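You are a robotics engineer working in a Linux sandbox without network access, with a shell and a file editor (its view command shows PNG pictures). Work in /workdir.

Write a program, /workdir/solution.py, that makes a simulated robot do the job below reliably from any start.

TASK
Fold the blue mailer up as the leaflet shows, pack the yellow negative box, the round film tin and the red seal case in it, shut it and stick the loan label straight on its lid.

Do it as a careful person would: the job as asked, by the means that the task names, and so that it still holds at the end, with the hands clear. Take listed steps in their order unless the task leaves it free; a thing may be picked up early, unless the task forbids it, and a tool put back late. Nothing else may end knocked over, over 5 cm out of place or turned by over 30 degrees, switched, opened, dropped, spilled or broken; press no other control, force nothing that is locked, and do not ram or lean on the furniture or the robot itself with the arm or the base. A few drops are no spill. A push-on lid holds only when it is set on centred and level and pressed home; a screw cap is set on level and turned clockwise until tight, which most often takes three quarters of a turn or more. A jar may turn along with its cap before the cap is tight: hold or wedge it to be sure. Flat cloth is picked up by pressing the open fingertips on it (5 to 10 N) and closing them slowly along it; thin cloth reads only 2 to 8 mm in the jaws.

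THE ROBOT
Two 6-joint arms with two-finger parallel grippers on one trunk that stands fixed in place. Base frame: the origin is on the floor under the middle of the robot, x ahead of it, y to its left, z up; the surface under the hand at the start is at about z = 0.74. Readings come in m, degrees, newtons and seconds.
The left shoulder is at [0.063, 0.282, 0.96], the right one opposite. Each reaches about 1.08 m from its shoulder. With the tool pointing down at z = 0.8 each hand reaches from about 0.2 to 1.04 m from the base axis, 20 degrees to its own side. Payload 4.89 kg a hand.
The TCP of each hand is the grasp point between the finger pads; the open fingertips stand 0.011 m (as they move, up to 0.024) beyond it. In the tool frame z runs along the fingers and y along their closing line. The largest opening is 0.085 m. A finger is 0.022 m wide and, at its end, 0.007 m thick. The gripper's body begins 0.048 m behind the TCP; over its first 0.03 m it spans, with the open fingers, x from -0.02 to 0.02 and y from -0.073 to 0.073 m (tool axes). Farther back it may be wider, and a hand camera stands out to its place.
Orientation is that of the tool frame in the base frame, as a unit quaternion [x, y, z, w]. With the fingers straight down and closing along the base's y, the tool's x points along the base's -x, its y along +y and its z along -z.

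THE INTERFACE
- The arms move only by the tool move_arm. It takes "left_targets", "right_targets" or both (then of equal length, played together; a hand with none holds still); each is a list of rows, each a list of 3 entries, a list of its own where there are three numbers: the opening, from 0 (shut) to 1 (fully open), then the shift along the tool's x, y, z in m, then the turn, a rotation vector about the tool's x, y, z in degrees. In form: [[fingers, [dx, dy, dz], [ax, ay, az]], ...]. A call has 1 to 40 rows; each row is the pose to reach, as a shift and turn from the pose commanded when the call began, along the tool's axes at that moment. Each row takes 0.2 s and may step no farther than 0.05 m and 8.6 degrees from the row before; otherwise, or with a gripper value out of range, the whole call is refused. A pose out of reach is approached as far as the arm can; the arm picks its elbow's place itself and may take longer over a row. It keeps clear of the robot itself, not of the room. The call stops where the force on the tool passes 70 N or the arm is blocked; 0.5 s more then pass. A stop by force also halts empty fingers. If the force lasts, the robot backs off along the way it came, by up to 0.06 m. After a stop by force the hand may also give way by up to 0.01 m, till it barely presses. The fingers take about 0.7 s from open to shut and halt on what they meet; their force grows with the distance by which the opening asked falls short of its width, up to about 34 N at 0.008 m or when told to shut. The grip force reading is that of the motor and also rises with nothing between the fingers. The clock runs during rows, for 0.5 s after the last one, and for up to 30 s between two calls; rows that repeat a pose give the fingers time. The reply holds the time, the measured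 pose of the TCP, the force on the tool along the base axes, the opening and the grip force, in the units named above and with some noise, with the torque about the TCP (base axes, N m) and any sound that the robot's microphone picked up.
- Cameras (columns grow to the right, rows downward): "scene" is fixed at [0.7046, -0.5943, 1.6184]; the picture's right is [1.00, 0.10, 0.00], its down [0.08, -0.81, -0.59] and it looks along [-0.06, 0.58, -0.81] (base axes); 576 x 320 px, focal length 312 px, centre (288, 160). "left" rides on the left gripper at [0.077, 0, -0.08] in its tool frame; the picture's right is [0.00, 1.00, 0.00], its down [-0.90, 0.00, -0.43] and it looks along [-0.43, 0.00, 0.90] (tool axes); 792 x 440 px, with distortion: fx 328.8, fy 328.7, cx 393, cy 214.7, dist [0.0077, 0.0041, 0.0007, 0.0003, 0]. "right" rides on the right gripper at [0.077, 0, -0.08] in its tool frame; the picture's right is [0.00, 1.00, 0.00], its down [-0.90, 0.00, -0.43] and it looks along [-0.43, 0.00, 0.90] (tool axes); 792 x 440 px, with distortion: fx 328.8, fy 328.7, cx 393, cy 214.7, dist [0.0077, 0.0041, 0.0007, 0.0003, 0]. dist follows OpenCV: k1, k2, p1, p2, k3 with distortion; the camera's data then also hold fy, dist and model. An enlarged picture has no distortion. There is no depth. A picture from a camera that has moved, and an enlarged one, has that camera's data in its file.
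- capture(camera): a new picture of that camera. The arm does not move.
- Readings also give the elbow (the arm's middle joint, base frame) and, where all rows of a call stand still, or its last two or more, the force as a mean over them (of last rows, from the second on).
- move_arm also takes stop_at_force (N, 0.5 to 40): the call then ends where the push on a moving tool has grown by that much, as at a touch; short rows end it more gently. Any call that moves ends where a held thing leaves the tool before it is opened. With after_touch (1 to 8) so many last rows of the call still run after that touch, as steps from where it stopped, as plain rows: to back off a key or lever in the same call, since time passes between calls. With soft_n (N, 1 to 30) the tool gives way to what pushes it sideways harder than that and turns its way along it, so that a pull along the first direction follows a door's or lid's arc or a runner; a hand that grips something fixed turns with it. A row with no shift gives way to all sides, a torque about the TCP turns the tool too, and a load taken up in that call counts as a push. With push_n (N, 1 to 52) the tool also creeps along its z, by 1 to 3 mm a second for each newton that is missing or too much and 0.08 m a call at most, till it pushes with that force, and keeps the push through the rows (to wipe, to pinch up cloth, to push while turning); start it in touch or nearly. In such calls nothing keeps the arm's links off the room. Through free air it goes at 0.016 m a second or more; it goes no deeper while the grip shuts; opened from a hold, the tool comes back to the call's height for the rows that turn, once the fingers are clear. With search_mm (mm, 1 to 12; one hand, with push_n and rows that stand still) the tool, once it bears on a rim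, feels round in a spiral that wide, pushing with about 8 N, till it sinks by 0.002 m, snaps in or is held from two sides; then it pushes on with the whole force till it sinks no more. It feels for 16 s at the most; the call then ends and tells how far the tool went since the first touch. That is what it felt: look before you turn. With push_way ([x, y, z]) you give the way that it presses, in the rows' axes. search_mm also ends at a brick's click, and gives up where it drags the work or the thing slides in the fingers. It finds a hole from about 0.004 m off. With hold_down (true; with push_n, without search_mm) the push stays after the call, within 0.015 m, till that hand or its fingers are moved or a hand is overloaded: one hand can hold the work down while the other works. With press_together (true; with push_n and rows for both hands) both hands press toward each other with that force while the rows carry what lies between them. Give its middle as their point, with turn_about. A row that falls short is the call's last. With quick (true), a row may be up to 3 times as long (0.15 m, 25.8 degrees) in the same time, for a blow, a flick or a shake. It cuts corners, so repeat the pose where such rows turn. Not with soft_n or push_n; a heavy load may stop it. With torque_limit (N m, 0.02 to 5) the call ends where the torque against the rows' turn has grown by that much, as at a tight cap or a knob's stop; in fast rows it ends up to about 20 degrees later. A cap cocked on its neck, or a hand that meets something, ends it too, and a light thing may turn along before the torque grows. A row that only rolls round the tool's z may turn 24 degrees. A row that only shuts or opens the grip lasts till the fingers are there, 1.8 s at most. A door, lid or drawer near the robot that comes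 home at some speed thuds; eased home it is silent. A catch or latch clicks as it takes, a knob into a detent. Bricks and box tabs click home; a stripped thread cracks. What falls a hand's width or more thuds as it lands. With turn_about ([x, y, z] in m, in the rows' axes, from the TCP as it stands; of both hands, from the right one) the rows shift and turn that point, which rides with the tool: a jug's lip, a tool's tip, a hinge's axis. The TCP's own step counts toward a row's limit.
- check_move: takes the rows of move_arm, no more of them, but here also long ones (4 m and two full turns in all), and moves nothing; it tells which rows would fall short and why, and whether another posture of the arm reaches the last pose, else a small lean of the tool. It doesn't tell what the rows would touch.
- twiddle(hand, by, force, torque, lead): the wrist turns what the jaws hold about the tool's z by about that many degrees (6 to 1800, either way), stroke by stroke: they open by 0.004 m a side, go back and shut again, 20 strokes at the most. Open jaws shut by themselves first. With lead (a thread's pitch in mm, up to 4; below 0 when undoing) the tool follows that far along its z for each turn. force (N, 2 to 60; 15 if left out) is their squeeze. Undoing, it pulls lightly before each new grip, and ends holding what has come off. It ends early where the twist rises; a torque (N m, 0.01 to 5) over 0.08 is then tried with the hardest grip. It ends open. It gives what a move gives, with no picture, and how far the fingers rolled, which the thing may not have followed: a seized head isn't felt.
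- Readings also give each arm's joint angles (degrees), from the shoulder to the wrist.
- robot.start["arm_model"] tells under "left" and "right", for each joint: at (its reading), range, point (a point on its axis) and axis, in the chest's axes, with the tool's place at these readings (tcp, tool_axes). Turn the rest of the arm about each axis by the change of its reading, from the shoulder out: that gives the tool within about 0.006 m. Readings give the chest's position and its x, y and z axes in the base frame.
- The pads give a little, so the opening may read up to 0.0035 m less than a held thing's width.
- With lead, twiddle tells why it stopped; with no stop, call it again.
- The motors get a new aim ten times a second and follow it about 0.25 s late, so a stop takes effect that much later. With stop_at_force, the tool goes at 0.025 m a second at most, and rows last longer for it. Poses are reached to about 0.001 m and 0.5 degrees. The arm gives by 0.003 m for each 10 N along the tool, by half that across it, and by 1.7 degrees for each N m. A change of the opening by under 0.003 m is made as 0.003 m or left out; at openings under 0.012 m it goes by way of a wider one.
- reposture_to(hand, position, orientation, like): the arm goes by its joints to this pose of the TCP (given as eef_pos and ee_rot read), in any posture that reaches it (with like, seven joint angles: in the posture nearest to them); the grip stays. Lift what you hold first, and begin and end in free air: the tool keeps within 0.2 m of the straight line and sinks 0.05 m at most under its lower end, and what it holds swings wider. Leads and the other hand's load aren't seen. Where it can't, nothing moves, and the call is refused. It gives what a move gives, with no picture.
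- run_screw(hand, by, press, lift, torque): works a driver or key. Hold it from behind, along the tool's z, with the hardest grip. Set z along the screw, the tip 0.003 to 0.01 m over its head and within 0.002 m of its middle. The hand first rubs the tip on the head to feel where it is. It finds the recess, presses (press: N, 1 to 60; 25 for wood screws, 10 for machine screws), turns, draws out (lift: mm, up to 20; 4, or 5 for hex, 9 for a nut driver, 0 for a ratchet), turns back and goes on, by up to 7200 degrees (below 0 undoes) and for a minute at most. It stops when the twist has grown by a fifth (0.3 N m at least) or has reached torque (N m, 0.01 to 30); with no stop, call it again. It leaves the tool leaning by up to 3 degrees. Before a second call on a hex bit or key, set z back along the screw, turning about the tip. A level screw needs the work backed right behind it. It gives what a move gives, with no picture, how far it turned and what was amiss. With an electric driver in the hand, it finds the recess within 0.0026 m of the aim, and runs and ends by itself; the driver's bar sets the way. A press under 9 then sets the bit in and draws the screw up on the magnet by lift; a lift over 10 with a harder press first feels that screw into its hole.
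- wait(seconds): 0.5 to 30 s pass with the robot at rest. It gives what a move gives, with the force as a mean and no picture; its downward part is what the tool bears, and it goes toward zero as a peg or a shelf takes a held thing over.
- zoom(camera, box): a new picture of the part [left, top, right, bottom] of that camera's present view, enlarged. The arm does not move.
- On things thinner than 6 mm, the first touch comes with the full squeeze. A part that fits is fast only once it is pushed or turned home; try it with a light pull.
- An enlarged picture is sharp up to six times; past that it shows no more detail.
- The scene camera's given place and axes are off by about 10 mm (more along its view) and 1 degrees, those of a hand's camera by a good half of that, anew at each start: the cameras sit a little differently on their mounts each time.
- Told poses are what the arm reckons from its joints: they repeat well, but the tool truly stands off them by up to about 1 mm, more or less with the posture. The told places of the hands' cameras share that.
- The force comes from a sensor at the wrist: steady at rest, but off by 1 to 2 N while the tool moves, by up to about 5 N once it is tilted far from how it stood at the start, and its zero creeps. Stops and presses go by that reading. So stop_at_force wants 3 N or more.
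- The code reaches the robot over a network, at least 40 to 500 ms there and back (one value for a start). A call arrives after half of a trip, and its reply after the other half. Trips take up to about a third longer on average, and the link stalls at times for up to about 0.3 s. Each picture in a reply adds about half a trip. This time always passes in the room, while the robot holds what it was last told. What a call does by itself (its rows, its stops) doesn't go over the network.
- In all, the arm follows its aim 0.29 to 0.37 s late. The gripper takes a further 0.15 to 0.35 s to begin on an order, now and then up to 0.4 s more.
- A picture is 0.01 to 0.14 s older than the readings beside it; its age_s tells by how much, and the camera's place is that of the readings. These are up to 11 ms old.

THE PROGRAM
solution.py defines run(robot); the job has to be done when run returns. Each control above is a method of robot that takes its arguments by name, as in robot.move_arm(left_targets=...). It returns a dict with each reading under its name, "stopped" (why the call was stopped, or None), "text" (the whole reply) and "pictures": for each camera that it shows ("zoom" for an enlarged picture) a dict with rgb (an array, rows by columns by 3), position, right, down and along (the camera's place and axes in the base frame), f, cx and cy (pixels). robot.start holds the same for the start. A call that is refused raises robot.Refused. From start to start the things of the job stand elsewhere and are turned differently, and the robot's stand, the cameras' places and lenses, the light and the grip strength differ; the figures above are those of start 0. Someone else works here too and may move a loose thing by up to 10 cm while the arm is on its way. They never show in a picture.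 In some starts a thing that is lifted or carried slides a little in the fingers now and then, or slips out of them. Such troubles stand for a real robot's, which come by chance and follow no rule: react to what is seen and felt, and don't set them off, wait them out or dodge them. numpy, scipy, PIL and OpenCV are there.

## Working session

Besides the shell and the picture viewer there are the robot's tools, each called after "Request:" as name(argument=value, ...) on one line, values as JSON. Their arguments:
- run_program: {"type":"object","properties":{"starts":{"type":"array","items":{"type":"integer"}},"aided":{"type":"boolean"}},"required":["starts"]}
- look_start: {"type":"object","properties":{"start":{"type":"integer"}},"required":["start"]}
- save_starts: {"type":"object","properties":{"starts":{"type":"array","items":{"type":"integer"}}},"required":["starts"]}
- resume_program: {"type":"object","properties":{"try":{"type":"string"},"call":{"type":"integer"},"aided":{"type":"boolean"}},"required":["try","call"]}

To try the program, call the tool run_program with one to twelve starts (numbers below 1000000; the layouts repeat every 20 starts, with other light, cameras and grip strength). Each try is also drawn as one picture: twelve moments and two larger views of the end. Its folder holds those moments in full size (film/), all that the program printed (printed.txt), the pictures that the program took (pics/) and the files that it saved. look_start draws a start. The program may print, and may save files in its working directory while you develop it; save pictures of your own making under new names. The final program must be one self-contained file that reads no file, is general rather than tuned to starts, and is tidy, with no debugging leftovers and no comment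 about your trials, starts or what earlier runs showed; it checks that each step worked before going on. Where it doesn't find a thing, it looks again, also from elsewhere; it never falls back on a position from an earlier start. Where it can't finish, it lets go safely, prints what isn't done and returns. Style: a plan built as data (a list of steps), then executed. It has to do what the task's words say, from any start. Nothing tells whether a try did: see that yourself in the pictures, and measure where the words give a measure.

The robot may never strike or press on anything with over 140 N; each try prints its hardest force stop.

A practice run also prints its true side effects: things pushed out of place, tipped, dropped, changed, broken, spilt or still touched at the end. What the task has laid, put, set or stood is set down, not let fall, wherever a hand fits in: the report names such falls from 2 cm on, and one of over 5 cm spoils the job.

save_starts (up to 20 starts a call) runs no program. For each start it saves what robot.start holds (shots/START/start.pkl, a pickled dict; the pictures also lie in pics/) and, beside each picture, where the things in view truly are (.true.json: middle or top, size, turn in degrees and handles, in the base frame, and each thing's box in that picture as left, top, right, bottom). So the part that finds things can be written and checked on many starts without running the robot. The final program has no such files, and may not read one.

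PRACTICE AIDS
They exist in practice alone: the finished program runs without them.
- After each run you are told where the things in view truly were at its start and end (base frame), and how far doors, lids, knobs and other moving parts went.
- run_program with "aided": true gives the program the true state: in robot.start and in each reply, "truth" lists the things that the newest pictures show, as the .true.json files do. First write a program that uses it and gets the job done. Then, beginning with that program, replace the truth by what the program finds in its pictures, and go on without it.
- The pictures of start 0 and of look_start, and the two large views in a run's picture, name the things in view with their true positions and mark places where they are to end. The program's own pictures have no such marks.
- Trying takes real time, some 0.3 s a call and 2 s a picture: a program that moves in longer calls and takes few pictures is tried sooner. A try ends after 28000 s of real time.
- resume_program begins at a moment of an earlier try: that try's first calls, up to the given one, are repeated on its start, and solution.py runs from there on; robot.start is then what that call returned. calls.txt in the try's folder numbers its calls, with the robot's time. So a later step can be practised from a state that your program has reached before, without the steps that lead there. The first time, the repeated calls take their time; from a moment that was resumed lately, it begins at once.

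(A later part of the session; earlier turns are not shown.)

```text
truly, parts that move: blue mailer right back ear turns from 90 (shut) to 0 (open) degrees: 0 at the start, -60.4 to 170.7 on the way, 89.6 at the end; blue mailer right outer wall turns from 90 (shut) to 0 (open) degrees: 0 at the start, 0 to 90.5 on the way, 89.6 at the end; blue mailer back wall turns from 90 (shut) to 0 (open) degrees: 0 at the start, 0 to 155.5 on the way, 90.7 at the end; blue mailer right wall top turns from 90 (shut) to 0 (open) degrees: 0 at the start, -0.7 to 81.6 on the way, 80.3 at the end; blue mailer right lid wing turns from 90 (shut) to 0 (open) degrees: 0 at the start, 0 to 172 on the way, 90.4 at the end; blue mailer right inner wall turns from 90 (shut) to 0 (open) degrees: 0 at the start, 0 to 140.9 on the way, 99 at the end; blue mailer lid turns from 90 (shut) to 0 (open) degrees: 0 at the start, -42.5 to 91.5 on the way, 91.5 at the end; blue mailer right front ear turns from 90 (shut) to 0 (open) degrees: -0 at the start, -63.6 to 172 on the way, 89.6 at the end
All done.

start 1197: the program ran to its end; ended at 1084 s after 387 calls; force stops 0; side effects: none; picture: runs/073_start1197/film.png
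truly, at the start (base frame, m): blue mailer middle [0.647, 0.0, 0.741], turned -79.0 degrees; yellow negative box middle [0.77, 0.345, 0.753], turned -90.0 degrees; blue mailer inside top [0.65, 0.0, 0.743], turned -79.0 degrees; round film tin middle [0.689, 0.345, 0.753], turned -90.0 degrees; red seal case middle [0.608, 0.345, 0.753], turned -90.0 degrees; loan label middle [0.711, -0.365, 0.815], turned -76.0 degrees; pine loan tray middle [0.69, 0.345, 0.745], turned -90.0 degrees; blue mailer left inner wall middle [0.608, 0.205, 0.741], turned to 0.0 degrees (shut 90.0, open 0.0); blue mailer right front ear middle [0.581, -0.147, 0.741], turned to -0.0 degrees (shut 90.0, open 0.0); blue mailer left wall top middle [0.614, 0.171, 0.741], turned to 0.0 degrees (shut 90.0, open 0.0); blue mailer right wall top middle [0.679, -0.172, 0.741], turned to 0.0 degrees (shut 90.0, open 0.0); blue mailer right outer wall middle [0.672, -0.138, 0.741], turned to 0.0 degrees (shut 90.0, open 0.0); blue mailer right inner wall middle [0.685, -0.206, 0.741], turned to 0.0 degrees (shut 90.0, open 0.0); blue mailer left outer wall middle [0.621, 0.137, 0.741], turned to 0.0 degrees (shut 90.0, open 0.0); blue mailer front wall middle [0.555, -0.018, 0.741], turned to 0.0 degrees (shut 90.0, open 0.0); blue mailer left front ear middle [0.532, 0.113, 0.741], turned to -0.0 degrees (shut 90.0, open 0.0)
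truly, at the end (base frame, m): loan label middle [0.669, -0.005, 0.804], turned -81.0 degrees; blue mailer left wall top middle [0.646, 0.114, 0.805], turned to 79.1 degrees (shut 90.0, open 0.0); blue mailer right wall top middle [0.682, -0.093, 0.805], turned to 79.6 degrees (shut 90.0, open 0.0); blue mailer left lid wing middle [0.648, 0.106, 0.779], turned to 91.2 degrees (shut 90.0, open 0.0); blue mailer right lid wing middle [0.681, -0.084, 0.779], turned to 91.6 degrees (shut 90.0, open 0.0); blue mailer left outer wall middle [0.645, 0.117, 0.773], turned to 89.7 degrees (shut 90.0, open 0.0); blue mailer left inner wall middle [0.646, 0.11, 0.775], turned to 100.1 degrees (shut 90.0, open 0.0); blue mailer right outer wall middle [0.683, -0.096, 0.773], turned to 89.7 degrees (shut 90.0, open 0.0); blue mailer right inner wall middle [0.682, -0.089, 0.775], turned to 99.7 degrees (shut 90.0, open 0.0); blue mailer lid middle [0.665, 0.011, 0.802], turned to 91.5 degrees (shut 90.0, open 0.0); blue mailer front wall middle [0.603, 0.0, 0.773], turned to 89.4 degrees (shut 90.0, open 0.0); blue mailer tuck flap middle [0.606, 0.0, 0.772], turned to 88.1 degrees (shut 90.0, open 0.0); blue mailer back wall middle [0.724, 0.021, 0.773], turned to 90.7 degrees (shut 90.0, open 0.0); label feeder middle [0.747, -0.357, 0.777], turned -76.0 degrees; pine loan tray middle [0.69, 0.345, 0.745], turned -90.0 degrees
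truly, parts that move: blue mailer left inner wall turns from 90 (shut) to 0 (open) degrees: 0 at the start, 0 to 138.7 on the way, 100.1 at the end; blue mailer right front ear turns from 90 (shut) to 0 (open) degrees: -0 at the start, -65.5 to 172 on the way, 89.6 at the end; blue mailer left wall top turns from 90 (shut) to 0 (open) degrees: 0 at the start, 0 to 80.5 on the way, 79.1 at the end; blue mailer right wall top turns from 90 (shut) to 0 (open) degrees: 0 at the start, -0.3 to 80.8 on the way, 79.6 at the end; blue mailer right outer wall turns from 90 (shut) to 0 (open) degrees: 0 at the start, 0 to 90.5 on the way, 89.7 at the end; blue mailer right inner wall turns from 90 (shut) to 0 (open) degrees: 0 at the start, 0 to 141.1 on the way, 99.7 at the end; blue mailer left outer wall turns from 90 (shut) to 0 (open) degrees: 0 at the start, 0 to 90.5 on the way, 89.7 at the end; blue mailer front wall turns from 90 (shut) to 0 (open) degrees: 0 at the start, 0 to 157.6 on the way, 89.4 at the end
Hitch in "roll the right wall in": the edge has slipped off the finger
Hitch in "pack the round film tin": something is in the way beside the round film tin
All done.

start 1100: the program ran to its end; ended at 984 s after 405 calls; force stops 0; side effects: none; picture: runs/073_start1100/film.png
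truly, at the start (base frame, m): blue mailer middle [0.624, -0.035, 0.741], turned -112.0 degrees; yellow negative box middle [0.538, 0.319, 0.753], turned 92.0 degrees; blue mailer inside top [0.628, -0.037, 0.743], turned -112.0 degrees; round film tin middle [0.619, 0.321, 0.753], turned 92.0 degrees; red seal case middle [0.7, 0.323, 0.753], turned 92.0 degrees; loan label middle [0.66, -0.345, 0.815], turned -94.0 degrees; blue mailer right wall top middle [0.559, -0.198, 0.741], turned to 0.0 degrees (shut 90.0, open 0.0); blue mailer right inner wall middle [0.547, -0.23, 0.741], turned to 0.0 degrees (shut 90.0, open 0.0); blue mailer right outer wall middle [0.572, -0.165, 0.741], turned to 0.0 degrees (shut 90.0, open 0.0); blue mailer right back ear middle [0.66, -0.192, 0.741], turned to 0.0 degrees (shut 90.0, open 0.0); label feeder middle [0.696, -0.347, 0.777], turned -94.0 degrees; blue mailer right front ear middle [0.49, -0.124, 0.741], turned to -0.0 degrees (shut 90.0, open 0.0); pine loan tray middle [0.618, 0.321, 0.745], turned 92.0 degrees; blue mailer right lid wing middle [0.752, -0.216, 0.741], turned to 0.0 degrees (shut 90.0, open 0.0); blue mailer back wall middle [0.711, -0.07, 0.741], turned to -0.0 degrees (shut 90.0, open 0.0); blue mailer front wall middle [0.538, -0.001, 0.741], turned to 0.0 degrees (shut 90.0, open 0.0)
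truly, at the end (base frame, m): loan label middle [0.594, -0.058, 0.804], turned -92.0 degrees; blue mailer left wall top middle [0.593, 0.066, 0.805], turned to 84.8 degrees (shut 90.0, open 0.0); blue mailer right wall top middle [0.592, -0.145, 0.805], turned to 83.4 degrees (shut 90.0, open 0.0); blue mailer left lid wing middle [0.594, 0.057, 0.779], turned to 90.1 degrees (shut 90.0, open 0.0); blue mailer right lid wing middle [0.593, -0.136, 0.779], turned to 90.3 degrees (shut 90.0, open 0.0); blue mailer left outer wall middle [0.593, 0.069, 0.773], turned to 89.6 degrees (shut 90.0, open 0.0); blue mailer right outer wall middle [0.592, -0.148, 0.773], turned to 89.6 degrees (shut 90.0, open 0.0); blue mailer left inner wall middle [0.593, 0.062, 0.774], turned to 94.5 degrees (shut 90.0, open 0.0); blue mailer right inner wall middle [0.592, -0.141, 0.774], turned to 95.9 degrees (shut 90.0, open 0.0); blue mailer lid middle [0.593, -0.04, 0.802], turned to 91.5 degrees (shut 90.0, open 0.0); label feeder middle [0.696, -0.347, 0.777], turned -94.0 degrees; blue mailer front wall middle [0.531, -0.039, 0.773], turned to 89.4 degrees (shut 90.0, open 0.0); blue mailer tuck flap middle [0.534, -0.039, 0.772], turned to 88.1 degrees (shut 90.0, open 0.0); blue mailer back wall middle [0.654, -0.04, 0.773], turned to 90.7 degrees (shut 90.0, open 0.0); pine loan tray middle [0.618, 0.321, 0.745], turned 92.0 degrees
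truly, parts that move: blue mailer right wall top turns from 90 (shut) to 0 (open) degrees: 0 at the start, -0.8 to 84.7 on the way, 83.4 at the end; blue mailer right inner wall turns from 90 (shut) to 0 (open) degrees: 0 at the start, 0 to 140.2 on the way, 95.9 at the end; blue mailer right outer wall turns from 90 (shut) to 0 (open) degrees: 0 at the start, 0 to 90.5 on the way, 89.6 at the end; blue mailer right back ear turns from 90 (shut) to 0 (open) degrees: 0 at the start, -60.2 to 168.9 on the way, 89.6 at the end; blue mailer right front ear turns from 90 (shut) to 0 (open) degrees: -0 at the start, -63.8 to 172 on the way, 89.5 at the end; blue mailer right lid wing turns from 90 (shut) to 0 (open) degrees: 0 at the start, 0 to 172 on the way, 90.3 at the end; blue mailer back wall turns from 90 (shut) to 0 (open) degrees: -0 at the start, -0 to 155.4 on the way, 90.7 at the end; blue mailer front wall turns from 90 (shut) to 0 (open) degrees: 0 at the start, 0 to 157.4 on the way, 89.4 at the end
All done.

start 1109: the program ran to its end; ended at 1024 s after 391 calls; force stops 0; side effects: none; picture: runs/073_start1109/film.png
truly, at the start (base frame, m): blue mailer middle [0.568, -0.066, 0.741], turned -131.0 degrees; yellow negative box middle [0.547, 0.42, 0.753], turned -31.0 degrees; blue mailer inside top [0.571, -0.068, 0.743], turned -131.0 degrees; round film tin middle [0.505, 0.35, 0.753], turned -31.0 degrees; red seal case middle [0.464, 0.281, 0.753], turned -31.0 degrees; loan label middle [0.582, -0.382, 0.815], turned -94.0 degrees; pine loan tray middle [0.506, 0.351, 0.745], turned -31.0 degrees; blue mailer right lid wing middle [0.628, -0.278, 0.741], turned to 0.0 degrees (shut 90.0, open 0.0); label feeder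 middle [0.619, -0.385, 0.777], turned -94.0 degrees; blue mailer lid middle [0.707, -0.187, 0.741], turned to 0.0 degrees (shut 90.0, open 0.0); blue mailer right back ear middle [0.55, -0.226, 0.741], turned to 0.0 degrees (shut 90.0, open 0.0); blue mailer back wall middle [0.638, -0.127, 0.741], turned to -0.0 degrees (shut 90.0, open 0.0); blue mailer tuck flap middle [0.773, -0.245, 0.741], turned to -0.0 degrees (shut 90.0, open 0.0); blue mailer right outer wall middle [0.476, -0.171, 0.741], turned to 0.0 degrees (shut 90.0, open 0.0); blue mailer left lid wing middle [0.787, -0.098, 0.741], turned to 0.0 degrees (shut 90.0, open 0.0); blue mailer right wall top middle [0.453, -0.197, 0.741], turned to 0.0 degrees (shut 90.0, open 0.0)
truly, at the end (base frame, m): loan label middle [0.582, -0.014, 0.804], turned -92.0 degrees; blue mailer left wall top middle [0.583, 0.109, 0.805], turned to 84.5 degrees (shut 90.0, open 0.0); blue mailer right wall top middle [0.582, -0.101, 0.805], turned to 79.8 degrees (shut 90.0, open 0.0); blue mailer left lid wing middle [0.584, 0.101, 0.779], turned to 90.8 degrees (shut 90.0, open 0.0); blue mailer right lid wing middle [0.582, -0.092, 0.779], turned to 90.6 degrees (shut 90.0, open 0.0); blue mailer left outer wall middle [0.583, 0.113, 0.773], turned to 89.6 degrees (shut 90.0, open 0.0); blue mailer left inner wall middle [0.583, 0.106, 0.774], turned to 94.8 degrees (shut 90.0, open 0.0); blue mailer right outer wall middle [0.582, -0.104, 0.773], turned to 89.6 degrees (shut 90.0, open 0.0); blue mailer right inner wall middle [0.582, -0.097, 0.775], turned to 99.4 degrees (shut 90.0, open 0.0); blue mailer lid middle [0.583, 0.004, 0.802], turned to 91.5 degrees (shut 90.0, open 0.0); blue mailer front wall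 middle [0.521, 0.005, 0.773], turned to 89.4 degrees (shut 90.0, open 0.0); blue mailer tuck flap middle [0.524, 0.005, 0.772], turned to 88.1 degrees (shut 90.0, open 0.0); blue mailer back wall middle [0.644, 0.004, 0.773], turned to 90.7 degrees (shut 90.0, open 0.0); label feeder middle [0.619, -0.385, 0.777], turned -94.0 degrees; pine loan tray middle [0.505, 0.349, 0.745], turned -31.0 degrees
truly, parts that move: blue mailer right lid wing turns from 90 (shut) to 0 (open) degrees: 0 at the start, 0 to 172 on the way, 90.6 at the end; blue mailer lid turns from 90 (shut) to 0 (open) degrees: 0 at the start, -42.6 to 91.5 on the way, 91.5 at the end; blue mailer right back ear turns from 90 (shut) to 0 (open) degrees: 0 at the start, -60.7 to 169.2 on the way, 89.6 at the end; blue mailer back wall turns from 90 (shut) to 0 (open) degrees: -0 at the start, -0 to 155.6 on the way, 90.7 at the end; blue mailer tuck flap turns from 90 (shut) to 0 (open) degrees: -0 at the start, -0 to 109 on the way, 88.1 at the end; blue mailer right outer wall turns from 90 (shut) to 0 (open) degrees: 0 at the start, 0 to 90.5 on the way, 89.6 at the end; blue mailer left lid wing turns from 90 (shut) to 0 (open) degrees: 0 at the start, 0 to 172 on the way, 90.8 at the end; blue mailer right wall top turns from 90 (shut) to 0 (open) degrees: 0 at the start, -0.8 to 81.1 on the way, 79.8 at the end
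All done.

start 1111: the program ran to its end; ended at 1161 s after 420 calls; force stops 0; side effects: none; picture: runs/073_start1111/film.png
truly, at the start (base frame, m): blue mailer middle [0.552, 0.132, 0.741], turned -122.0 degrees; yellow negative box middle [0.502, 0.542, 0.753], turned 11.0 degrees; blue mailer inside top [0.555, 0.13, 0.743], turned -122.0 degrees; round film tin middle [0.516, 0.462, 0.753], turned 11.0 degrees; red seal case middle [0.531, 0.382, 0.753], turned 11.0 degrees; loan label middle [0.592, -0.265, 0.815], turned -97.0 degrees; blue mailer right back ear middle [0.559, -0.029, 0.741], turned to 0.0 degrees (shut 90.0, open 0.0); blue mailer right outer wall middle [0.478, 0.013, 0.741], turned to 0.0 degrees (shut 90.0, open 0.0); blue mailer right wall top middle [0.459, -0.017, 0.741], turned to 0.0 degrees (shut 90.0, open 0.0); blue mailer back wall middle [0.631, 0.083, 0.741], turned to 0.0 degrees (shut 90.0, open 0.0); blue mailer right lid wing middle [0.645, -0.068, 0.741], turned to 0.0 degrees (shut 90.0, open 0.0); pine loan tray middle [0.516, 0.463, 0.745], turned 11.0 degrees; blue mailer right inner wall middle [0.441, -0.046, 0.741], turned to 0.0 degrees (shut 90.0, open 0.0); blue mailer lid middle [0.708, 0.034, 0.741], turned to 0.0 degrees (shut 90.0, open 0.0); blue mailer right front ear middle [0.404, 0.068, 0.741], turned to -0.0 degrees (shut 90.0, open 0.0); blue mailer left front ear middle [0.544, 0.293, 0.741], turned to -0.0 degrees (shut 90.0, open 0.0)
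truly, at the end (base frame, m): loan label middle [0.596, 0.042, 0.804], turned -91.0 degrees; blue mailer right wall top middle [0.593, -0.044, 0.805], turned to 81.2 degrees (shut 90.0, open 0.0); blue mailer left wall top middle [0.593, 0.166, 0.805], turned to 86.6 degrees (shut 90.0, open 0.0); blue mailer left lid wing middle [0.594, 0.157, 0.779], turned to 91.6 degrees (shut 90.0, open 0.0); blue mailer right lid wing middle [0.593, -0.036, 0.779], turned to 91.3 degrees (shut 90.0, open 0.0); blue mailer left outer wall middle [0.593, 0.169, 0.773], turned to 89.6 degrees (shut 90.0, open 0.0); blue mailer right outer wall middle [0.593, -0.048, 0.773], turned to 89.6 degrees (shut 90.0, open 0.0); blue mailer right inner wall middle [0.593, -0.041, 0.775], turned to 98.1 degrees (shut 90.0, open 0.0); blue mailer left inner wall middle [0.593, 0.162, 0.774], turned to 92.7 degrees (shut 90.0, open 0.0); blue mailer lid middle [0.594, 0.061, 0.802], turned to 91.5 degrees (shut 90.0, open 0.0); label feeder middle [0.629, -0.269, 0.777], turned -97.0 degrees; blue mailer front wall middle [0.531, 0.061, 0.773], turned to 89.4 degrees (shut 90.0, open 0.0); blue mailer tuck flap middle [0.534, 0.061, 0.772], turned to 88.1 degrees (shut 90.0, open 0.0); blue mailer back wall middle [0.654, 0.061, 0.773], turned to 90.7 degrees (shut 90.0, open 0.0); pine loan tray middle [0.516, 0.463, 0.745], turned 11.0 degrees
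truly, parts that move: blue mailer right back ear turns from 90 (shut) to 0 (open) degrees: 0 at the start, -61.3 to 167.6 on the way, 89.6 at the end; blue mailer right outer wall turns from 90 (shut) to 0 (open) degrees: 0 at the start, 0 to 90.5 on the way, 89.6 at the end; blue mailer right wall top turns from 90 (shut) to 0 (open) degrees: 0 at the start, 0 to 82.4 on the way, 81.2 at the end; blue mailer back wall turns from 90 (shut) to 0 (open) degrees: 0 at the start, 0 to 155.7 on the way, 90.7 at the end; blue mailer right lid wing turns from 90 (shut) to 0 (open) degrees: 0 at the start, 0 to 172 on the way, 91.3 at the end; blue mailer right inner wall turns from 90 (shut) to 0 (open) degrees: 0 at the start, 0 to 140.8 on the way, 98.1 at the end; blue mailer lid turns from 90 (shut) to 0 (open) degrees: 0 at the start, -43 to 91.5 on the way, 91.5 at the end; blue mailer right front ear turns from 90 (shut) to 0 (open) degrees: -0 at the start, -63.2 to 172 on the way, 89.5 at the end
Hitch in "fold the front wall up": the edge has slipped off the finger
All done.

start 1137: the program ran to its end; ended at 1037 s after 396 calls; force stops 0; side effects: none; picture: runs/073_start1137/film.png
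truly, at the start (base frame, m): blue mailer middle [0.647, 0.0, 0.741], turned -79.0 degrees; yellow negative box middle [0.77, 0.345, 0.753], turned -90.0 degrees; blue mailer inside top [0.65, 0.0, 0.743], turned -79.0 degrees; round film tin middle [0.689, 0.345, 0.753], turned -90.0 degrees; red seal case middle [0.608, 0.345, 0.753], turned -90.0 degrees; loan label middle [0.711, -0.365, 0.815], turned -76.0 degrees; blue mailer right front ear middle [0.581, -0.147, 0.741], turned to -0.0 degrees (shut 90.0, open 0.0); blue mailer front wall middle [0.555, -0.018, 0.741], turned to 0.0 degrees (shut 90.0, open 0.0); blue mailer right outer wall middle [0.672, -0.138, 0.741], turned to 0.0 degrees (shut 90.0, open 0.0); blue mailer right wall top middle [0.679, -0.172, 0.741], turned to 0.0 degrees (shut 90.0, open 0.0); blue mailer right inner wall middle [0.685, -0.206, 0.741], turned to 0.0 degrees (shut 90.0, open 0.0); blue mailer right back ear middle [0.761, -0.114, 0.741], turned to 0.0 degrees (shut 90.0, open 0.0); blue mailer left front ear middle [0.532, 0.113, 0.741], turned to -0.0 degrees (shut 90.0, open 0.0); blue mailer back wall middle [0.738, 0.017, 0.741], turned to 0.0 degrees (shut 90.0, open 0.0); pine loan tray middle [0.69, 0.345, 0.745], turned -90.0 degrees; blue mailer left outer wall middle [0.621, 0.137, 0.741], turned to 0.0 degrees (shut 90.0, open 0.0)
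truly, at the end (base frame, m): loan label middle [0.629, -0.01, 0.804], turned -91.0 degrees; blue mailer left wall top middle [0.627, 0.113, 0.805], turned to 79.4 degrees (shut 90.0, open 0.0); blue mailer right wall top middle [0.627, -0.097, 0.805], turned to 79.5 degrees (shut 90.0, open 0.0); blue mailer left lid wing middle [0.628, 0.105, 0.779], turned to 90.6 degrees (shut 90.0, open 0.0); blue mailer right lid wing middle [0.627, -0.089, 0.779], turned to 90.8 degrees (shut 90.0, open 0.0); blue mailer left outer wall middle [0.627, 0.117, 0.773], turned to 89.7 degrees (shut 90.0, open 0.0); blue mailer left inner wall middle [0.627, 0.11, 0.775], turned to 99.9 degrees (shut 90.0, open 0.0); blue mailer right outer wall middle [0.627, -0.1, 0.773], turned to 89.7 degrees (shut 90.0, open 0.0); blue mailer right inner wall middle [0.627, -0.093, 0.775], turned to 99.7 degrees (shut 90.0, open 0.0); blue mailer lid middle [0.628, 0.008, 0.802], turned to 91.5 degrees (shut 90.0, open 0.0); blue mailer front wall middle [0.565, 0.008, 0.773], turned to 89.4 degrees (shut 90.0, open 0.0); blue mailer tuck flap middle [0.568, 0.008, 0.772], turned to 88.1 degrees (shut 90.0, open 0.0); blue mailer back wall middle [0.688, 0.008, 0.773], turned to 90.7 degrees (shut 90.0, open 0.0); pine loan tray middle [0.69, 0.345, 0.745], turned -90.0 degrees; label feeder middle [0.747, -0.357, 0.777], turned -76.0 degrees
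truly, parts that move: blue mailer right front ear turns from 90 (shut) to 0 (open) degrees: -0 at the start, -64.3 to 172 on the way, 89.6 at the end; blue mailer front wall turns from 90 (shut) to 0 (open) degrees: 0 at the start, 0 to 157.3 on the way, 89.4 at the end; blue mailer right outer wall turns from 90 (shut) to 0 (open) degrees: 0 at the start, 0 to 90.5 on the way, 89.7 at the end; blue mailer right wall top turns from 90 (shut) to 0 (open) degrees: 0 at the start, -0.5 to 80.8 on the way, 79.5 at the end; blue mailer right inner wall turns from 90 (shut) to 0 (open) degrees: 0 at the start, 0 to 141 on the way, 99.7 at the end; blue mailer right back ear turns from 90 (shut) to 0 (open) degrees: 0 at the start, -31.6 to 167.3 on the way, 89.6 at the end; blue mailer left front ear turns from 90 (shut) to 0 (open) degrees: -0 at the start, -66.4 to 172 on the way, 89.6 at the end; blue mailer back wall turns from 90 (shut) to 0 (open) degrees: 0 at the start, 0 to 154.9 on the way, 90.7 at the end
Hitch in "fold the front wall up": the edge has slipped off the finger
All done.

start 1144: the program ran to its end; ended at 1111 s after 409 calls; force stops 0; side effects: none; picture: runs/073_start1144/film.png
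truly, at the start (base frame, m): blue mailer middle [0.612, 0.018, 0.741], turned -60.0 degrees; yellow negative box middle [0.67, 0.345, 0.753], turned -90.0 degrees; blue mailer inside top [0.615, 0.02, 0.743], turned -60.0 degrees; round film tin middle [0.589, 0.345, 0.753], turned -90.0 degrees; red seal case middle [0.508, 0.345, 0.753], turned -90.0 degrees; loan label middle [0.579, -0.391, 0.815], turned -71.0 degrees; blue mailer right outer wall middle [0.682, -0.103, 0.741], turned to 0.0 degrees (shut 90.0, open 0.0); blue mailer right wall top middle [0.7, -0.133, 0.741], turned to 0.0 degrees (shut 90.0, open 0.0); blue mailer right front ear middle [0.599, -0.142, 0.741], turned to -0.0 degrees (shut 90.0, open 0.0); blue mailer right inner wall middle [0.717, -0.162, 0.741], turned to 0.0 degrees (shut 90.0, open 0.0); pine loan tray middle [0.59, 0.345, 0.745], turned -90.0 degrees; blue mailer right back ear middle [0.757, -0.05, 0.741], turned to 0.0 degrees (shut 90.0, open 0.0); blue mailer front wall middle [0.531, -0.028, 0.741], turned to 0.0 degrees (shut 90.0, open 0.0); small yellow t-shirt middle [0.849, 0.503, 0.783], its own corners (two of the hem, then the upper outer ends) [[0.786, 0.515, 0.747], [0.865, 0.527, 0.747], [0.872, 0.435, 0.766], [0.793, 0.56, 0.746]], the middle of its top edge [0.94, 0.448, 0.746], 15% lying open; small linen hamper middle [0.845, 0.502, 0.785], turned -90.0 degrees; blue mailer back wall middle [0.692, 0.065, 0.741], turned to -0.0 degrees (shut 90.0, open 0.0)
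truly, at the end (base frame, m): loan label middle [0.595, -0.036, 0.804], turned -91.0 degrees; blue mailer right wall top middle [0.594, -0.125, 0.805], turned to 79.8 degrees (shut 90.0, open 0.0); blue mailer left wall top middle [0.595, 0.086, 0.805], turned to 87.3 degrees (shut 90.0, open 0.0); blue mailer right lid wing middle [0.595, -0.116, 0.779], turned to 91.0 degrees (shut 90.0, open 0.0); blue mailer left lid wing middle [0.595, 0.077, 0.779], turned to 91.3 degrees (shut 90.0, open 0.0); blue mailer right outer wall middle [0.594, -0.128, 0.773], turned to 89.6 degrees (shut 90.0, open 0.0); blue mailer right inner wall middle [0.594, -0.121, 0.775], turned to 99.5 degrees (shut 90.0, open 0.0); blue mailer left outer wall middle [0.595, 0.089, 0.773], turned to 89.6 degrees (shut 90.0, open 0.0); blue mailer left inner wall middle [0.595, 0.082, 0.774], turned to 92.0 degrees (shut 90.0, open 0.0); blue mailer lid middle [0.595, -0.02, 0.802], turned to 91.5 degrees (shut 90.0, open 0.0); label feeder middle [0.614, -0.379, 0.777], turned -71.0 degrees; blue mailer front wall middle [0.532, -0.02, 0.773], turned to 89.4 degrees (shut 90.0, open 0.0); blue mailer tuck flap middle [0.536, -0.02, 0.772], turned to 88.1 degrees (shut 90.0, open 0.0); blue mailer back wall middle [0.655, -0.02, 0.773], turned to 90.7 degrees (shut 90.0, open 0.0); pine loan tray middle [0.589, 0.345, 0.745], turned -90.0 degrees
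truly, parts that move: blue mailer right outer wall turns from 90 (shut) to 0 (open) degrees: 0 at the start, 0 to 90.4 on the way, 89.6 at the end; blue mailer right wall top turns from 90 (shut) to 0 (open) degrees: 0 at the start, -0.6 to 81.2 on the way, 79.8 at the end; blue mailer right front ear turns from 90 (shut) to 0 (open) degrees: -0 at the start, -63.1 to 172 on the way, 89.6 at the end; blue mailer right inner wall turns from 90 (shut) to 0 (open) degrees: 0 at the start, 0 to 140.9 on the way, 99.5 at the end; blue mailer right back ear turns from 90 (shut) to 0 (open) degrees: 0 at the start, -31.1 to 166.3 on the way, 89.6 at the end; blue mailer front wall turns from 90 (shut) to 0 (open) degrees: 0 at the start, 0 to 157.1 on the way, 89.4 at the end; blue mailer back wall turns from 90 (shut) to 0 (open) degrees: -0 at the start, -0 to 154.7 on the way, 90.7 at the end; blue mailer left back ear turns from 90 (shut) to 0 (open) degrees: 0 at the start, -57.8 to 168 on the way, 89.6 at the end
Hitch in "fold the front wall up": the edge has slipped off the finger
All done.

start 1155: the program ran to its end; ended at 1045 s after 442 calls; force stops 0; side effects: none; picture: runs/073_start1155/film.png
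truly, at the start (base frame, m): blue mailer middle [0.566, -0.048, 0.741], turned -102.0 degrees; yellow negative box middle [0.708, 0.273, 0.753], turned -92.0 degrees; blue mailer inside top [0.57, -0.049, 0.743], turned -102.0 degrees; round film tin middle [0.627, 0.276, 0.753], turned -92.0 degrees; red seal case middle [0.546, 0.279, 0.753], turned -92.0 degrees; loan label middle [0.536, -0.405, 0.815], turned -94.0 degrees; blue mailer right back ear middle [0.629, -0.197, 0.741], turned to 0.0 degrees (shut 90.0, open 0.0); blue mailer right outer wall middle [0.537, -0.185, 0.741], turned to 0.0 degrees (shut 90.0, open 0.0); blue mailer right wall top middle [0.53, -0.219, 0.741], turned to 0.0 degrees (shut 90.0, open 0.0); pine loan tray middle [0.628, 0.276, 0.745], turned -92.0 degrees; blue mailer right inner wall middle [0.523, -0.253, 0.741], turned to 0.0 degrees (shut 90.0, open 0.0); blue mailer right lid wing middle [0.723, -0.204, 0.741], turned to 0.0 degrees (shut 90.0, open 0.0); blue mailer back wall middle [0.658, -0.067, 0.741], turned to 0.0 degrees (shut 90.0, open 0.0); blue mailer right front ear middle [0.449, -0.159, 0.741], turned to -0.0 degrees (shut 90.0, open 0.0); blue mailer left inner wall middle [0.61, 0.157, 0.741], turned to 0.0 degrees (shut 90.0, open 0.0); label feeder middle [0.573, -0.408, 0.777], turned -94.0 degrees
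truly, at the end (base frame, m): loan label middle [0.677, -0.106, 0.804], turned -89.0 degrees; blue mailer left wall top middle [0.673, 0.016, 0.805], turned to 79.9 degrees (shut 90.0, open 0.0); blue mailer right wall top middle [0.676, -0.195, 0.805], turned to 83.9 degrees (shut 90.0, open 0.0); blue mailer left lid wing middle [0.674, 0.007, 0.779], turned to 90.2 degrees (shut 90.0, open 0.0); blue mailer right lid wing middle [0.676, -0.186, 0.779], turned to 90.3 degrees (shut 90.0, open 0.0); blue mailer left outer wall middle [0.673, 0.019, 0.773], turned to 89.6 degrees (shut 90.0, open 0.0); blue mailer left inner wall middle [0.673, 0.012, 0.775], turned to 99.3 degrees (shut 90.0, open 0.0); blue mailer right outer wall middle [0.676, -0.198, 0.773], turned to 89.6 degrees (shut 90.0, open 0.0); blue mailer right inner wall middle [0.676, -0.191, 0.774], turned to 95.4 degrees (shut 90.0, open 0.0); blue mailer lid middle [0.675, -0.089, 0.802], turned to 91.5 degrees (shut 90.0, open 0.0); label feeder middle [0.573, -0.408, 0.777], turned -94.0 degrees; blue mailer front wall middle [0.613, -0.09, 0.773], turned to 89.4 degrees (shut 90.0, open 0.0); blue mailer tuck flap middle [0.616, -0.09, 0.772], turned to 88.1 degrees (shut 90.0, open 0.0); blue mailer back wall middle [0.735, -0.089, 0.773], turned to 90.7 degrees (shut 90.0, open 0.0); pine loan tray middle [0.628, 0.276, 0.745], turned -92.0 degrees; mailer leaflet middle [0.984, -0.038, 0.873], turned -83.0 degrees
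truly, parts that move: blue mailer right back ear turns from 90 (shut) to 0 (open) degrees: 0 at the start, -60.4 to 171.3 on the way, 89.6 at the end; blue mailer right outer wall turns from 90 (shut) to 0 (open) degrees: 0 at the start, 0 to 90.5 on the way, 89.6 at the end; blue mailer right wall top turns from 90 (shut) to 0 (open) degrees: 0 at the start, 0 to 85.2 on the way, 83.9 at the end; blue mailer right inner wall turns from 90 (shut) to 0 (open) degrees: 0 at the start, 0 to 141 on the way, 95.4 at the end; blue mailer right lid wing turns from 90 (shut) to 0 (open) degrees: 0 at the start, 0 to 172 on the way, 90.3 at the end; blue mailer back wall turns from 90 (shut) to 0 (open) degrees: 0 at the start, 0 to 155.5 on the way, 90.7 at the end; blue mailer right front ear turns from 90 (shut) to 0 (open) degrees: -0 at the start, -62.7 to 172 on the way, 89.5 at the end; blue mailer left inner wall turns from 90 (shut) to 0 (open) degrees: 0 at the start, 0 to 138.9 on the way, 99.3 at the end
Hitch in "pack the yellow negative box": the yellow negative box does not reach the floor
Hitch in "pack the round film tin": stopped in row 7 (left hand): the held thing left the tool; the commanded pose is now the measured one
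All done.

start 1185: the program ran to its end; ended at 1065 s after 421 calls; force stops 0; side effects: none; picture: runs/073_start1185/film.png
truly, at the start (base frame, m): blue mailer middle [0.672, 0.007, 0.741], turned -107.0 degrees; yellow negative box middle [0.653, 0.436, 0.753], turned 54.0 degrees; blue mailer inside top [0.676, 0.005, 0.743], turned -107.0 degrees; round film tin middle [0.719, 0.388, 0.753], turned 54.0 degrees; red seal case middle [0.784, 0.341, 0.753], turned 54.0 degrees; loan label middle [0.737, -0.332, 0.815], turned -88.0 degrees; blue mailer right wall top middle [0.62, -0.16, 0.741], turned to 0.0 degrees (shut 90.0, open 0.0); blue mailer right outer wall middle [0.63, -0.127, 0.741], turned to 0.0 degrees (shut 90.0, open 0.0); blue mailer right inner wall middle [0.61, -0.193, 0.741], turned to 0.0 degrees (shut 90.0, open 0.0); blue mailer right back ear middle [0.72, -0.147, 0.741], turned to 0.0 degrees (shut 90.0, open 0.0); blue mailer right front ear middle [0.545, -0.092, 0.741], turned to -0.0 degrees (shut 90.0, open 0.0); pine loan tray middle [0.718, 0.389, 0.745], turned 54.0 degrees; blue mailer right lid wing middle [0.813, -0.164, 0.741], turned to 0.0 degrees (shut 90.0, open 0.0); label feeder middle [0.774, -0.331, 0.777], turned -88.0 degrees; blue mailer left front ear middle [0.624, 0.16, 0.741], turned to -0.0 degrees (shut 90.0, open 0.0); blue mailer back wall middle [0.761, -0.021, 0.741], turned to 0.0 degrees (shut 90.0, open 0.0)
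truly, at the end (base frame, m): loan label middle [0.651, 0.048, 0.804], turned -95.0 degrees; blue mailer right wall top middle [0.64, -0.04, 0.805], turned to 79.0 degrees (shut 90.0, open 0.0); blue mailer left wall top middle [0.657, 0.17, 0.805], turned to 83.5 degrees (shut 90.0, open 0.0); blue mailer right lid wing middle [0.642, -0.032, 0.779], turned to 90.5 degrees (shut 90.0, open 0.0); blue mailer left lid wing middle [0.657, 0.161, 0.779], turned to 90.1 degrees (shut 90.0, open 0.0); blue mailer right outer wall middle [0.64, -0.043, 0.773], turned to 89.7 degrees (shut 90.0, open 0.0); blue mailer right inner wall middle [0.641, -0.036, 0.775], turned to 100.3 degrees (shut 90.0, open 0.0); blue mailer left outer wall middle [0.658, 0.173, 0.773], turned to 89.6 degrees (shut 90.0, open 0.0); blue mailer left inner wall middle [0.657, 0.166, 0.774], turned to 95.8 degrees (shut 90.0, open 0.0); blue mailer lid middle [0.65, 0.065, 0.802], turned to 91.5 degrees (shut 90.0, open 0.0); blue mailer front wall middle [0.587, 0.07, 0.773], turned to 89.4 degrees (shut 90.0, open 0.0); blue mailer tuck flap middle [0.59, 0.07, 0.772], turned to 88.1 degrees (shut 90.0, open 0.0); blue mailer back wall middle [0.71, 0.06, 0.773], turned to 90.7 degrees (shut 90.0, open 0.0); pine loan tray middle [0.718, 0.389, 0.745], turned 54.0 degrees; label feeder middle [0.774, -0.331, 0.777], turned -88.0 degrees
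truly, parts that move: blue mailer right wall top turns from 90 (shut) to 0 (open) degrees: 0 at the start, -0.4 to 80.2 on the way, 79 at the end; blue mailer right outer wall turns from 90 (shut) to 0 (open) degrees: 0 at the start, 0 to 90.5 on the way, 89.7 at the end; blue mailer right inner wall turns from 90 (shut) to 0 (open) degrees: 0 at the start, 0 to 140.8 on the way, 100.3 at the end; blue mailer right back ear turns from 90 (shut) to 0 (open) degrees: 0 at the start, -32.4 to 168.6 on the way, 89.6 at the end; blue mailer right front ear turns from 90 (shut) to 0 (open) degrees: -0 at the start, -64.6 to 172 on the way, 89.6 at the end; blue mailer right lid wing turns from 90 (shut) to 0 (open) degrees: 0 at the start, 0 to 172 on the way, 90.5 at the end; blue mailer left front ear turns from 90 (shut) to 0 (open) degrees: -0 at the start, -66.2 to 172 on the way, 89.5 at the end; blue mailer back wall turns from 90 (shut) to 0 (open) degrees: 0 at the start, 0 to 155 on the way, 90.7 at the end
Hitch in "fold the back wall up": the edge has slipped off the finger
Hitch in "roll the right wall in": the edge has slipped off the finger
Hitch in "roll the right wall in": the edge has slipped off the finger
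All done.

start 1005: the program ran to its end; ended at 978 s after 375 calls; force stops 0; side effects: none; picture: runs/073_start1005/film.png
truly, at the start (base frame, m): blue mailer middle [0.672, 0.007, 0.741], turned -107.0 degrees; yellow negative box middle [0.653, 0.436, 0.753], turned 54.0 degrees; blue mailer inside top [0.676, 0.005, 0.743], turned -107.0 degrees; round film tin middle [0.719, 0.388, 0.753], turned 54.0 degrees; red seal case middle [0.784, 0.341, 0.753], turned 54.0 degrees; loan label middle [0.737, -0.332, 0.815], turned -88.0 degrees; blue mailer right front ear middle [0.545, -0.092, 0.741], turned to -0.0 degrees (shut 90.0, open 0.0); blue mailer right inner wall middle [0.61, -0.193, 0.741], turned to 0.0 degrees (shut 90.0, open 0.0); blue mailer right wall top middle [0.62, -0.16, 0.741], turned to 0.0 degrees (shut 90.0, open 0.0); blue mailer right outer wall middle [0.63, -0.127, 0.741], turned to 0.0 degrees (shut 90.0, open 0.0); blue mailer right back ear middle [0.72, -0.147, 0.741], turned to 0.0 degrees (shut 90.0, open 0.0); blue mailer front wall middle [0.584, 0.034, 0.741], turned to 0.0 degrees (shut 90.0, open 0.0); pine loan tray middle [0.718, 0.389, 0.745], turned 54.0 degrees; blue mailer left front ear middle [0.624, 0.16, 0.741], turned to -0.0 degrees (shut 90.0, open 0.0); blue mailer left inner wall middle [0.735, 0.206, 0.741], turned to 0.0 degrees (shut 90.0, open 0.0); blue mailer left wall top middle [0.725, 0.173, 0.741], turned to 0.0 degrees (shut 90.0, open 0.0)
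truly, at the end (base frame, m): loan label middle [0.642, 0.037, 0.804], turned -89.0 degrees; blue mailer left wall top middle [0.635, 0.163, 0.805], turned to 85.1 degrees (shut 90.0, open 0.0); blue mailer right wall top middle [0.643, -0.047, 0.805], turned to 81.7 degrees (shut 90.0, open 0.0); blue mailer left lid wing middle [0.636, 0.154, 0.779], turned to 90.4 degrees (shut 90.0, open 0.0); blue mailer right lid wing middle [0.643, -0.039, 0.779], turned to 90.5 degrees (shut 90.0, open 0.0); blue mailer left outer wall middle [0.634, 0.166, 0.773], turned to 89.6 degrees (shut 90.0, open 0.0); blue mailer left inner wall middle [0.635, 0.159, 0.774], turned to 94.2 degrees (shut 90.0, open 0.0); blue mailer right outer wall middle [0.643, -0.051, 0.773], turned to 89.6 degrees (shut 90.0, open 0.0); blue mailer right inner wall middle [0.642, -0.044, 0.774], turned to 97.6 degrees (shut 90.0, open 0.0); blue mailer lid middle [0.639, 0.058, 0.802], turned to 91.5 degrees (shut 90.0, open 0.0); blue mailer front wall middle [0.577, 0.055, 0.773], turned to 89.4 degrees (shut 90.0, open 0.0); blue mailer tuck flap middle [0.58, 0.055, 0.772], turned to 88.1 degrees (shut 90.0, open 0.0); blue mailer back wall middle [0.7, 0.06, 0.773], turned to 90.7 degrees (shut 90.0, open 0.0); pine loan tray middle [0.718, 0.389, 0.745], turned 54.0 degrees; label feeder middle [0.774, -0.331, 0.777], turned -88.0 degrees
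truly, parts that move: blue mailer right front ear turns from 90 (shut) to 0 (open) degrees: -0 at the start, -63.2 to 172 on the way, 89.5 at the end; blue mailer right inner wall turns from 90 (shut) to 0 (open) degrees: 0 at the start, 0 to 140.9 on the way, 97.6 at the end; blue mailer right wall top turns from 90 (shut) to 0 (open) degrees: 0 at the start, -0.9 to 83 on the way, 81.7 at the end; blue mailer right outer wall turns from 90 (shut) to 0 (open) degrees: 0 at the start, 0 to 90.5 on the way, 89.6 at the end; blue mailer right back ear turns from 90 (shut) to 0 (open) degrees: 0 at the start, -31.3 to 170.5 on the way, 89.6 at the end; blue mailer front wall turns from 90 (shut) to 0 (open) degrees: 0 at the start, 0 to 156.6 on the way, 89.4 at the end; blue mailer left front ear turns from 90 (shut) to 0 (open) degrees: -0 at the start, -64 to 172 on the way, 89.5 at the end; blue mailer left inner wall turns from 90 (shut) to 0 (open) degrees: 0 at the start, 0 to 138.7 on the way, 94.2 at the end
All done.
```

```bash
cd /workdir; python3 dev/final_check.py 073; grep -A14 '^\[8\]' runs/073_start1155/log.txt | cut -c1-230; echo; grep -B1 -A3 'slipped' runs/073_start{1185,1055,1111,1137,1144,1197}/log.txt | cut -c14-200
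```

```text
[8] call 217 t=538 pack the yellow negative box
  track [230] fit 0.82 0.2s x=672 y=-85 yaw=0
  >> (call 237) Hitch in "pack the yellow negative box": the yellow negative box does not reach the floor
  track [240, 241] fit 0.92 0.2s x=672 y=-86 yaw=0
  track [254] fit 0.84 0.2s x=672 y=-85 yaw=0
  track [261, 262] fit 0.92 0.3s x=672 y=-86 yaw=0
[9] call 262 t=630 slide the yellow negative box to its end
  track [269, 270] fit 0.92 0.3s x=672 y=-91 yaw=0
[10] call 270 t=649 pack the round film tin
    call 281 stopped in row 7 (left hand): the held thing left the tool; the commanded pose is now the measured one [] {'left': [0, 0, 0]} [50.4]
  >> (call 281) Hitch in "pack the round film tin": stopped in row 7 (left hand): the held thing left the tool; the commanded pose is now the measured one
  track [284, 285] fit 0.92 0.2s x=672 y=-91 yaw=0
  track [298] fit 0.87 0.2s x=672 y=-90 yaw=0
  track [305, 306] fit 0.93 0.2s x=672 y=-91 yaw=0
[11] call 306 t=711 slide the round film tin to its end

t1185/log.txt-  track [27, 28] fit 0.85 0.8s x=631 y=58 yaw=-2
t1185/log.txt:  >> (call 38) Hitch in "fold the back wall up": the edge has slipped off the finger
t1185/log.txt-    call 39 left hand out of reach, approached as far as the arm can: row 5 (row 5: joint 3 at its end (1 is at the shoulder); short by 0.015 m and 0.0 degrees) [] {'left': 
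t1185/log.txt-    call 41 left hand out of reach, approached as far as the arm can: row 2 (row 2: joint 3 at its end (1 is at the shoulder); short by 0.013 m and 0.0 degrees) [] {'left': 
t1185/log.txt-  track [43, 44] fit 0.84 1.3s x=626 y=55 yaw=-2

t1185/log.txt-[7] call 177 t=470 roll the right wall in
t1185/log.txt:  >> (call 188) Hitch in "roll the right wall in": the edge has slipped off the finger
t1185/log.txt-  track [192, 193] fit 0.90 1.1s x=638 y=63 yaw=-3 Rinner=5
t1185/log.txt:  >> (call 204) Hitch in "roll the right wall in": the edge has slipped off the finger
t1185/log.txt-  track [208, 209] fit 0.91 1.2s x=645 y=67 yaw=-5 Rtop=6 Rinner=-5
t1185/log.txt-    call 214  [] {'left': [-9, 1, 32]} [0.0]
t1185/log.txt-    call 232  ['heard: click, click'] {'right': [-2, -9, 38]} [9.7]

t1055/log.txt-  track [27, 28] fit 0.90 0.7s x=576 y=-60 yaw=-2
t1055/log.txt:  >> (call 38) Hitch in "fold the back wall up": the edge has slipped off the finger
t1055/log.txt-  track [42, 43] fit 0.89 1.2s x=572 y=-57 yaw=-2
t1055/log.txt-  track [70, 71] fit 0.90 1.2s x=571 y=-58 yaw=-3 back=89 lid=-20 flap=26 Lback ear=-34 Rback ear=-34
t1055/log.txt-[2] call 71 t=178 fold the front wall up

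t1111/log.txt-[2] call 56 t=148 fold the front wall up
t1111/log.txt:  >> (call 68) Hitch in "fold the front wall up": the edge has slipped off the finger
t1111/log.txt-  track [72, 73] fit 0.88 1.1s x=524 y=16 yaw=-12
t1111/log.txt-  track [94, 95] fit 0.97 1.0s x=527 y=15 yaw=-11 front=93 Lfront ear=-36 Rfront ear=-35
t1111/log.txt-[3] call 95 t=273 fold the right ears in

t1137/log.txt-[2] call 45 t=115 fold the front wall up
t1137/log.txt:  >> (call 57) Hitch in "fold the front wall up": the edge has slipped off the finger
t1137/log.txt-  track [61, 62] fit 0.91 1.0s x=644 y=4 yaw=12
t1137/log.txt-  track [83, 84] fit 0.97 1.0s x=645 y=5 yaw=14 front=93 Lfront ear=-36 Rfront ear=-35
t1137/log.txt-[3] call 84 t=232 fold the right ears in

t1144/log.txt-[2] call 56 t=141 fold the front wall up
t1144/log.txt:  >> (call 68) Hitch in "fold the front wall up": the edge has slipped off the finger
t1144/log.txt-  track [72, 73] fit 0.88 1.1s x=589 y=14 yaw=5
t1144/log.txt-  track [94, 95] fit 0.95 0.9s x=591 y=15 yaw=6 front=93 Lfront ear=-36 Rfront ear=-35
t1144/log.txt-[3] call 95 t=264 fold the right ears in

t1197/log.txt-[7] call 149 t=448 roll the right wall in
t1197/log.txt:  >> (call 160) Hitch in "roll the right wall in": the edge has slipped off the finger
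t1197/log.txt-  track [164, 165] fit 0.82 2.1s x=660 y=13 yaw=9 Rtop=-23 Rinner=25
t1197/log.txt-    call 186  ['heard: click, click'] {'right': [-3, -3, 39]} [9.7]
t1197/log.txt-  track [191, 192] fit 0.80 1.9s x=659 y=15 yaw=10 Router=89 Rtop=90 Rinner=90
```

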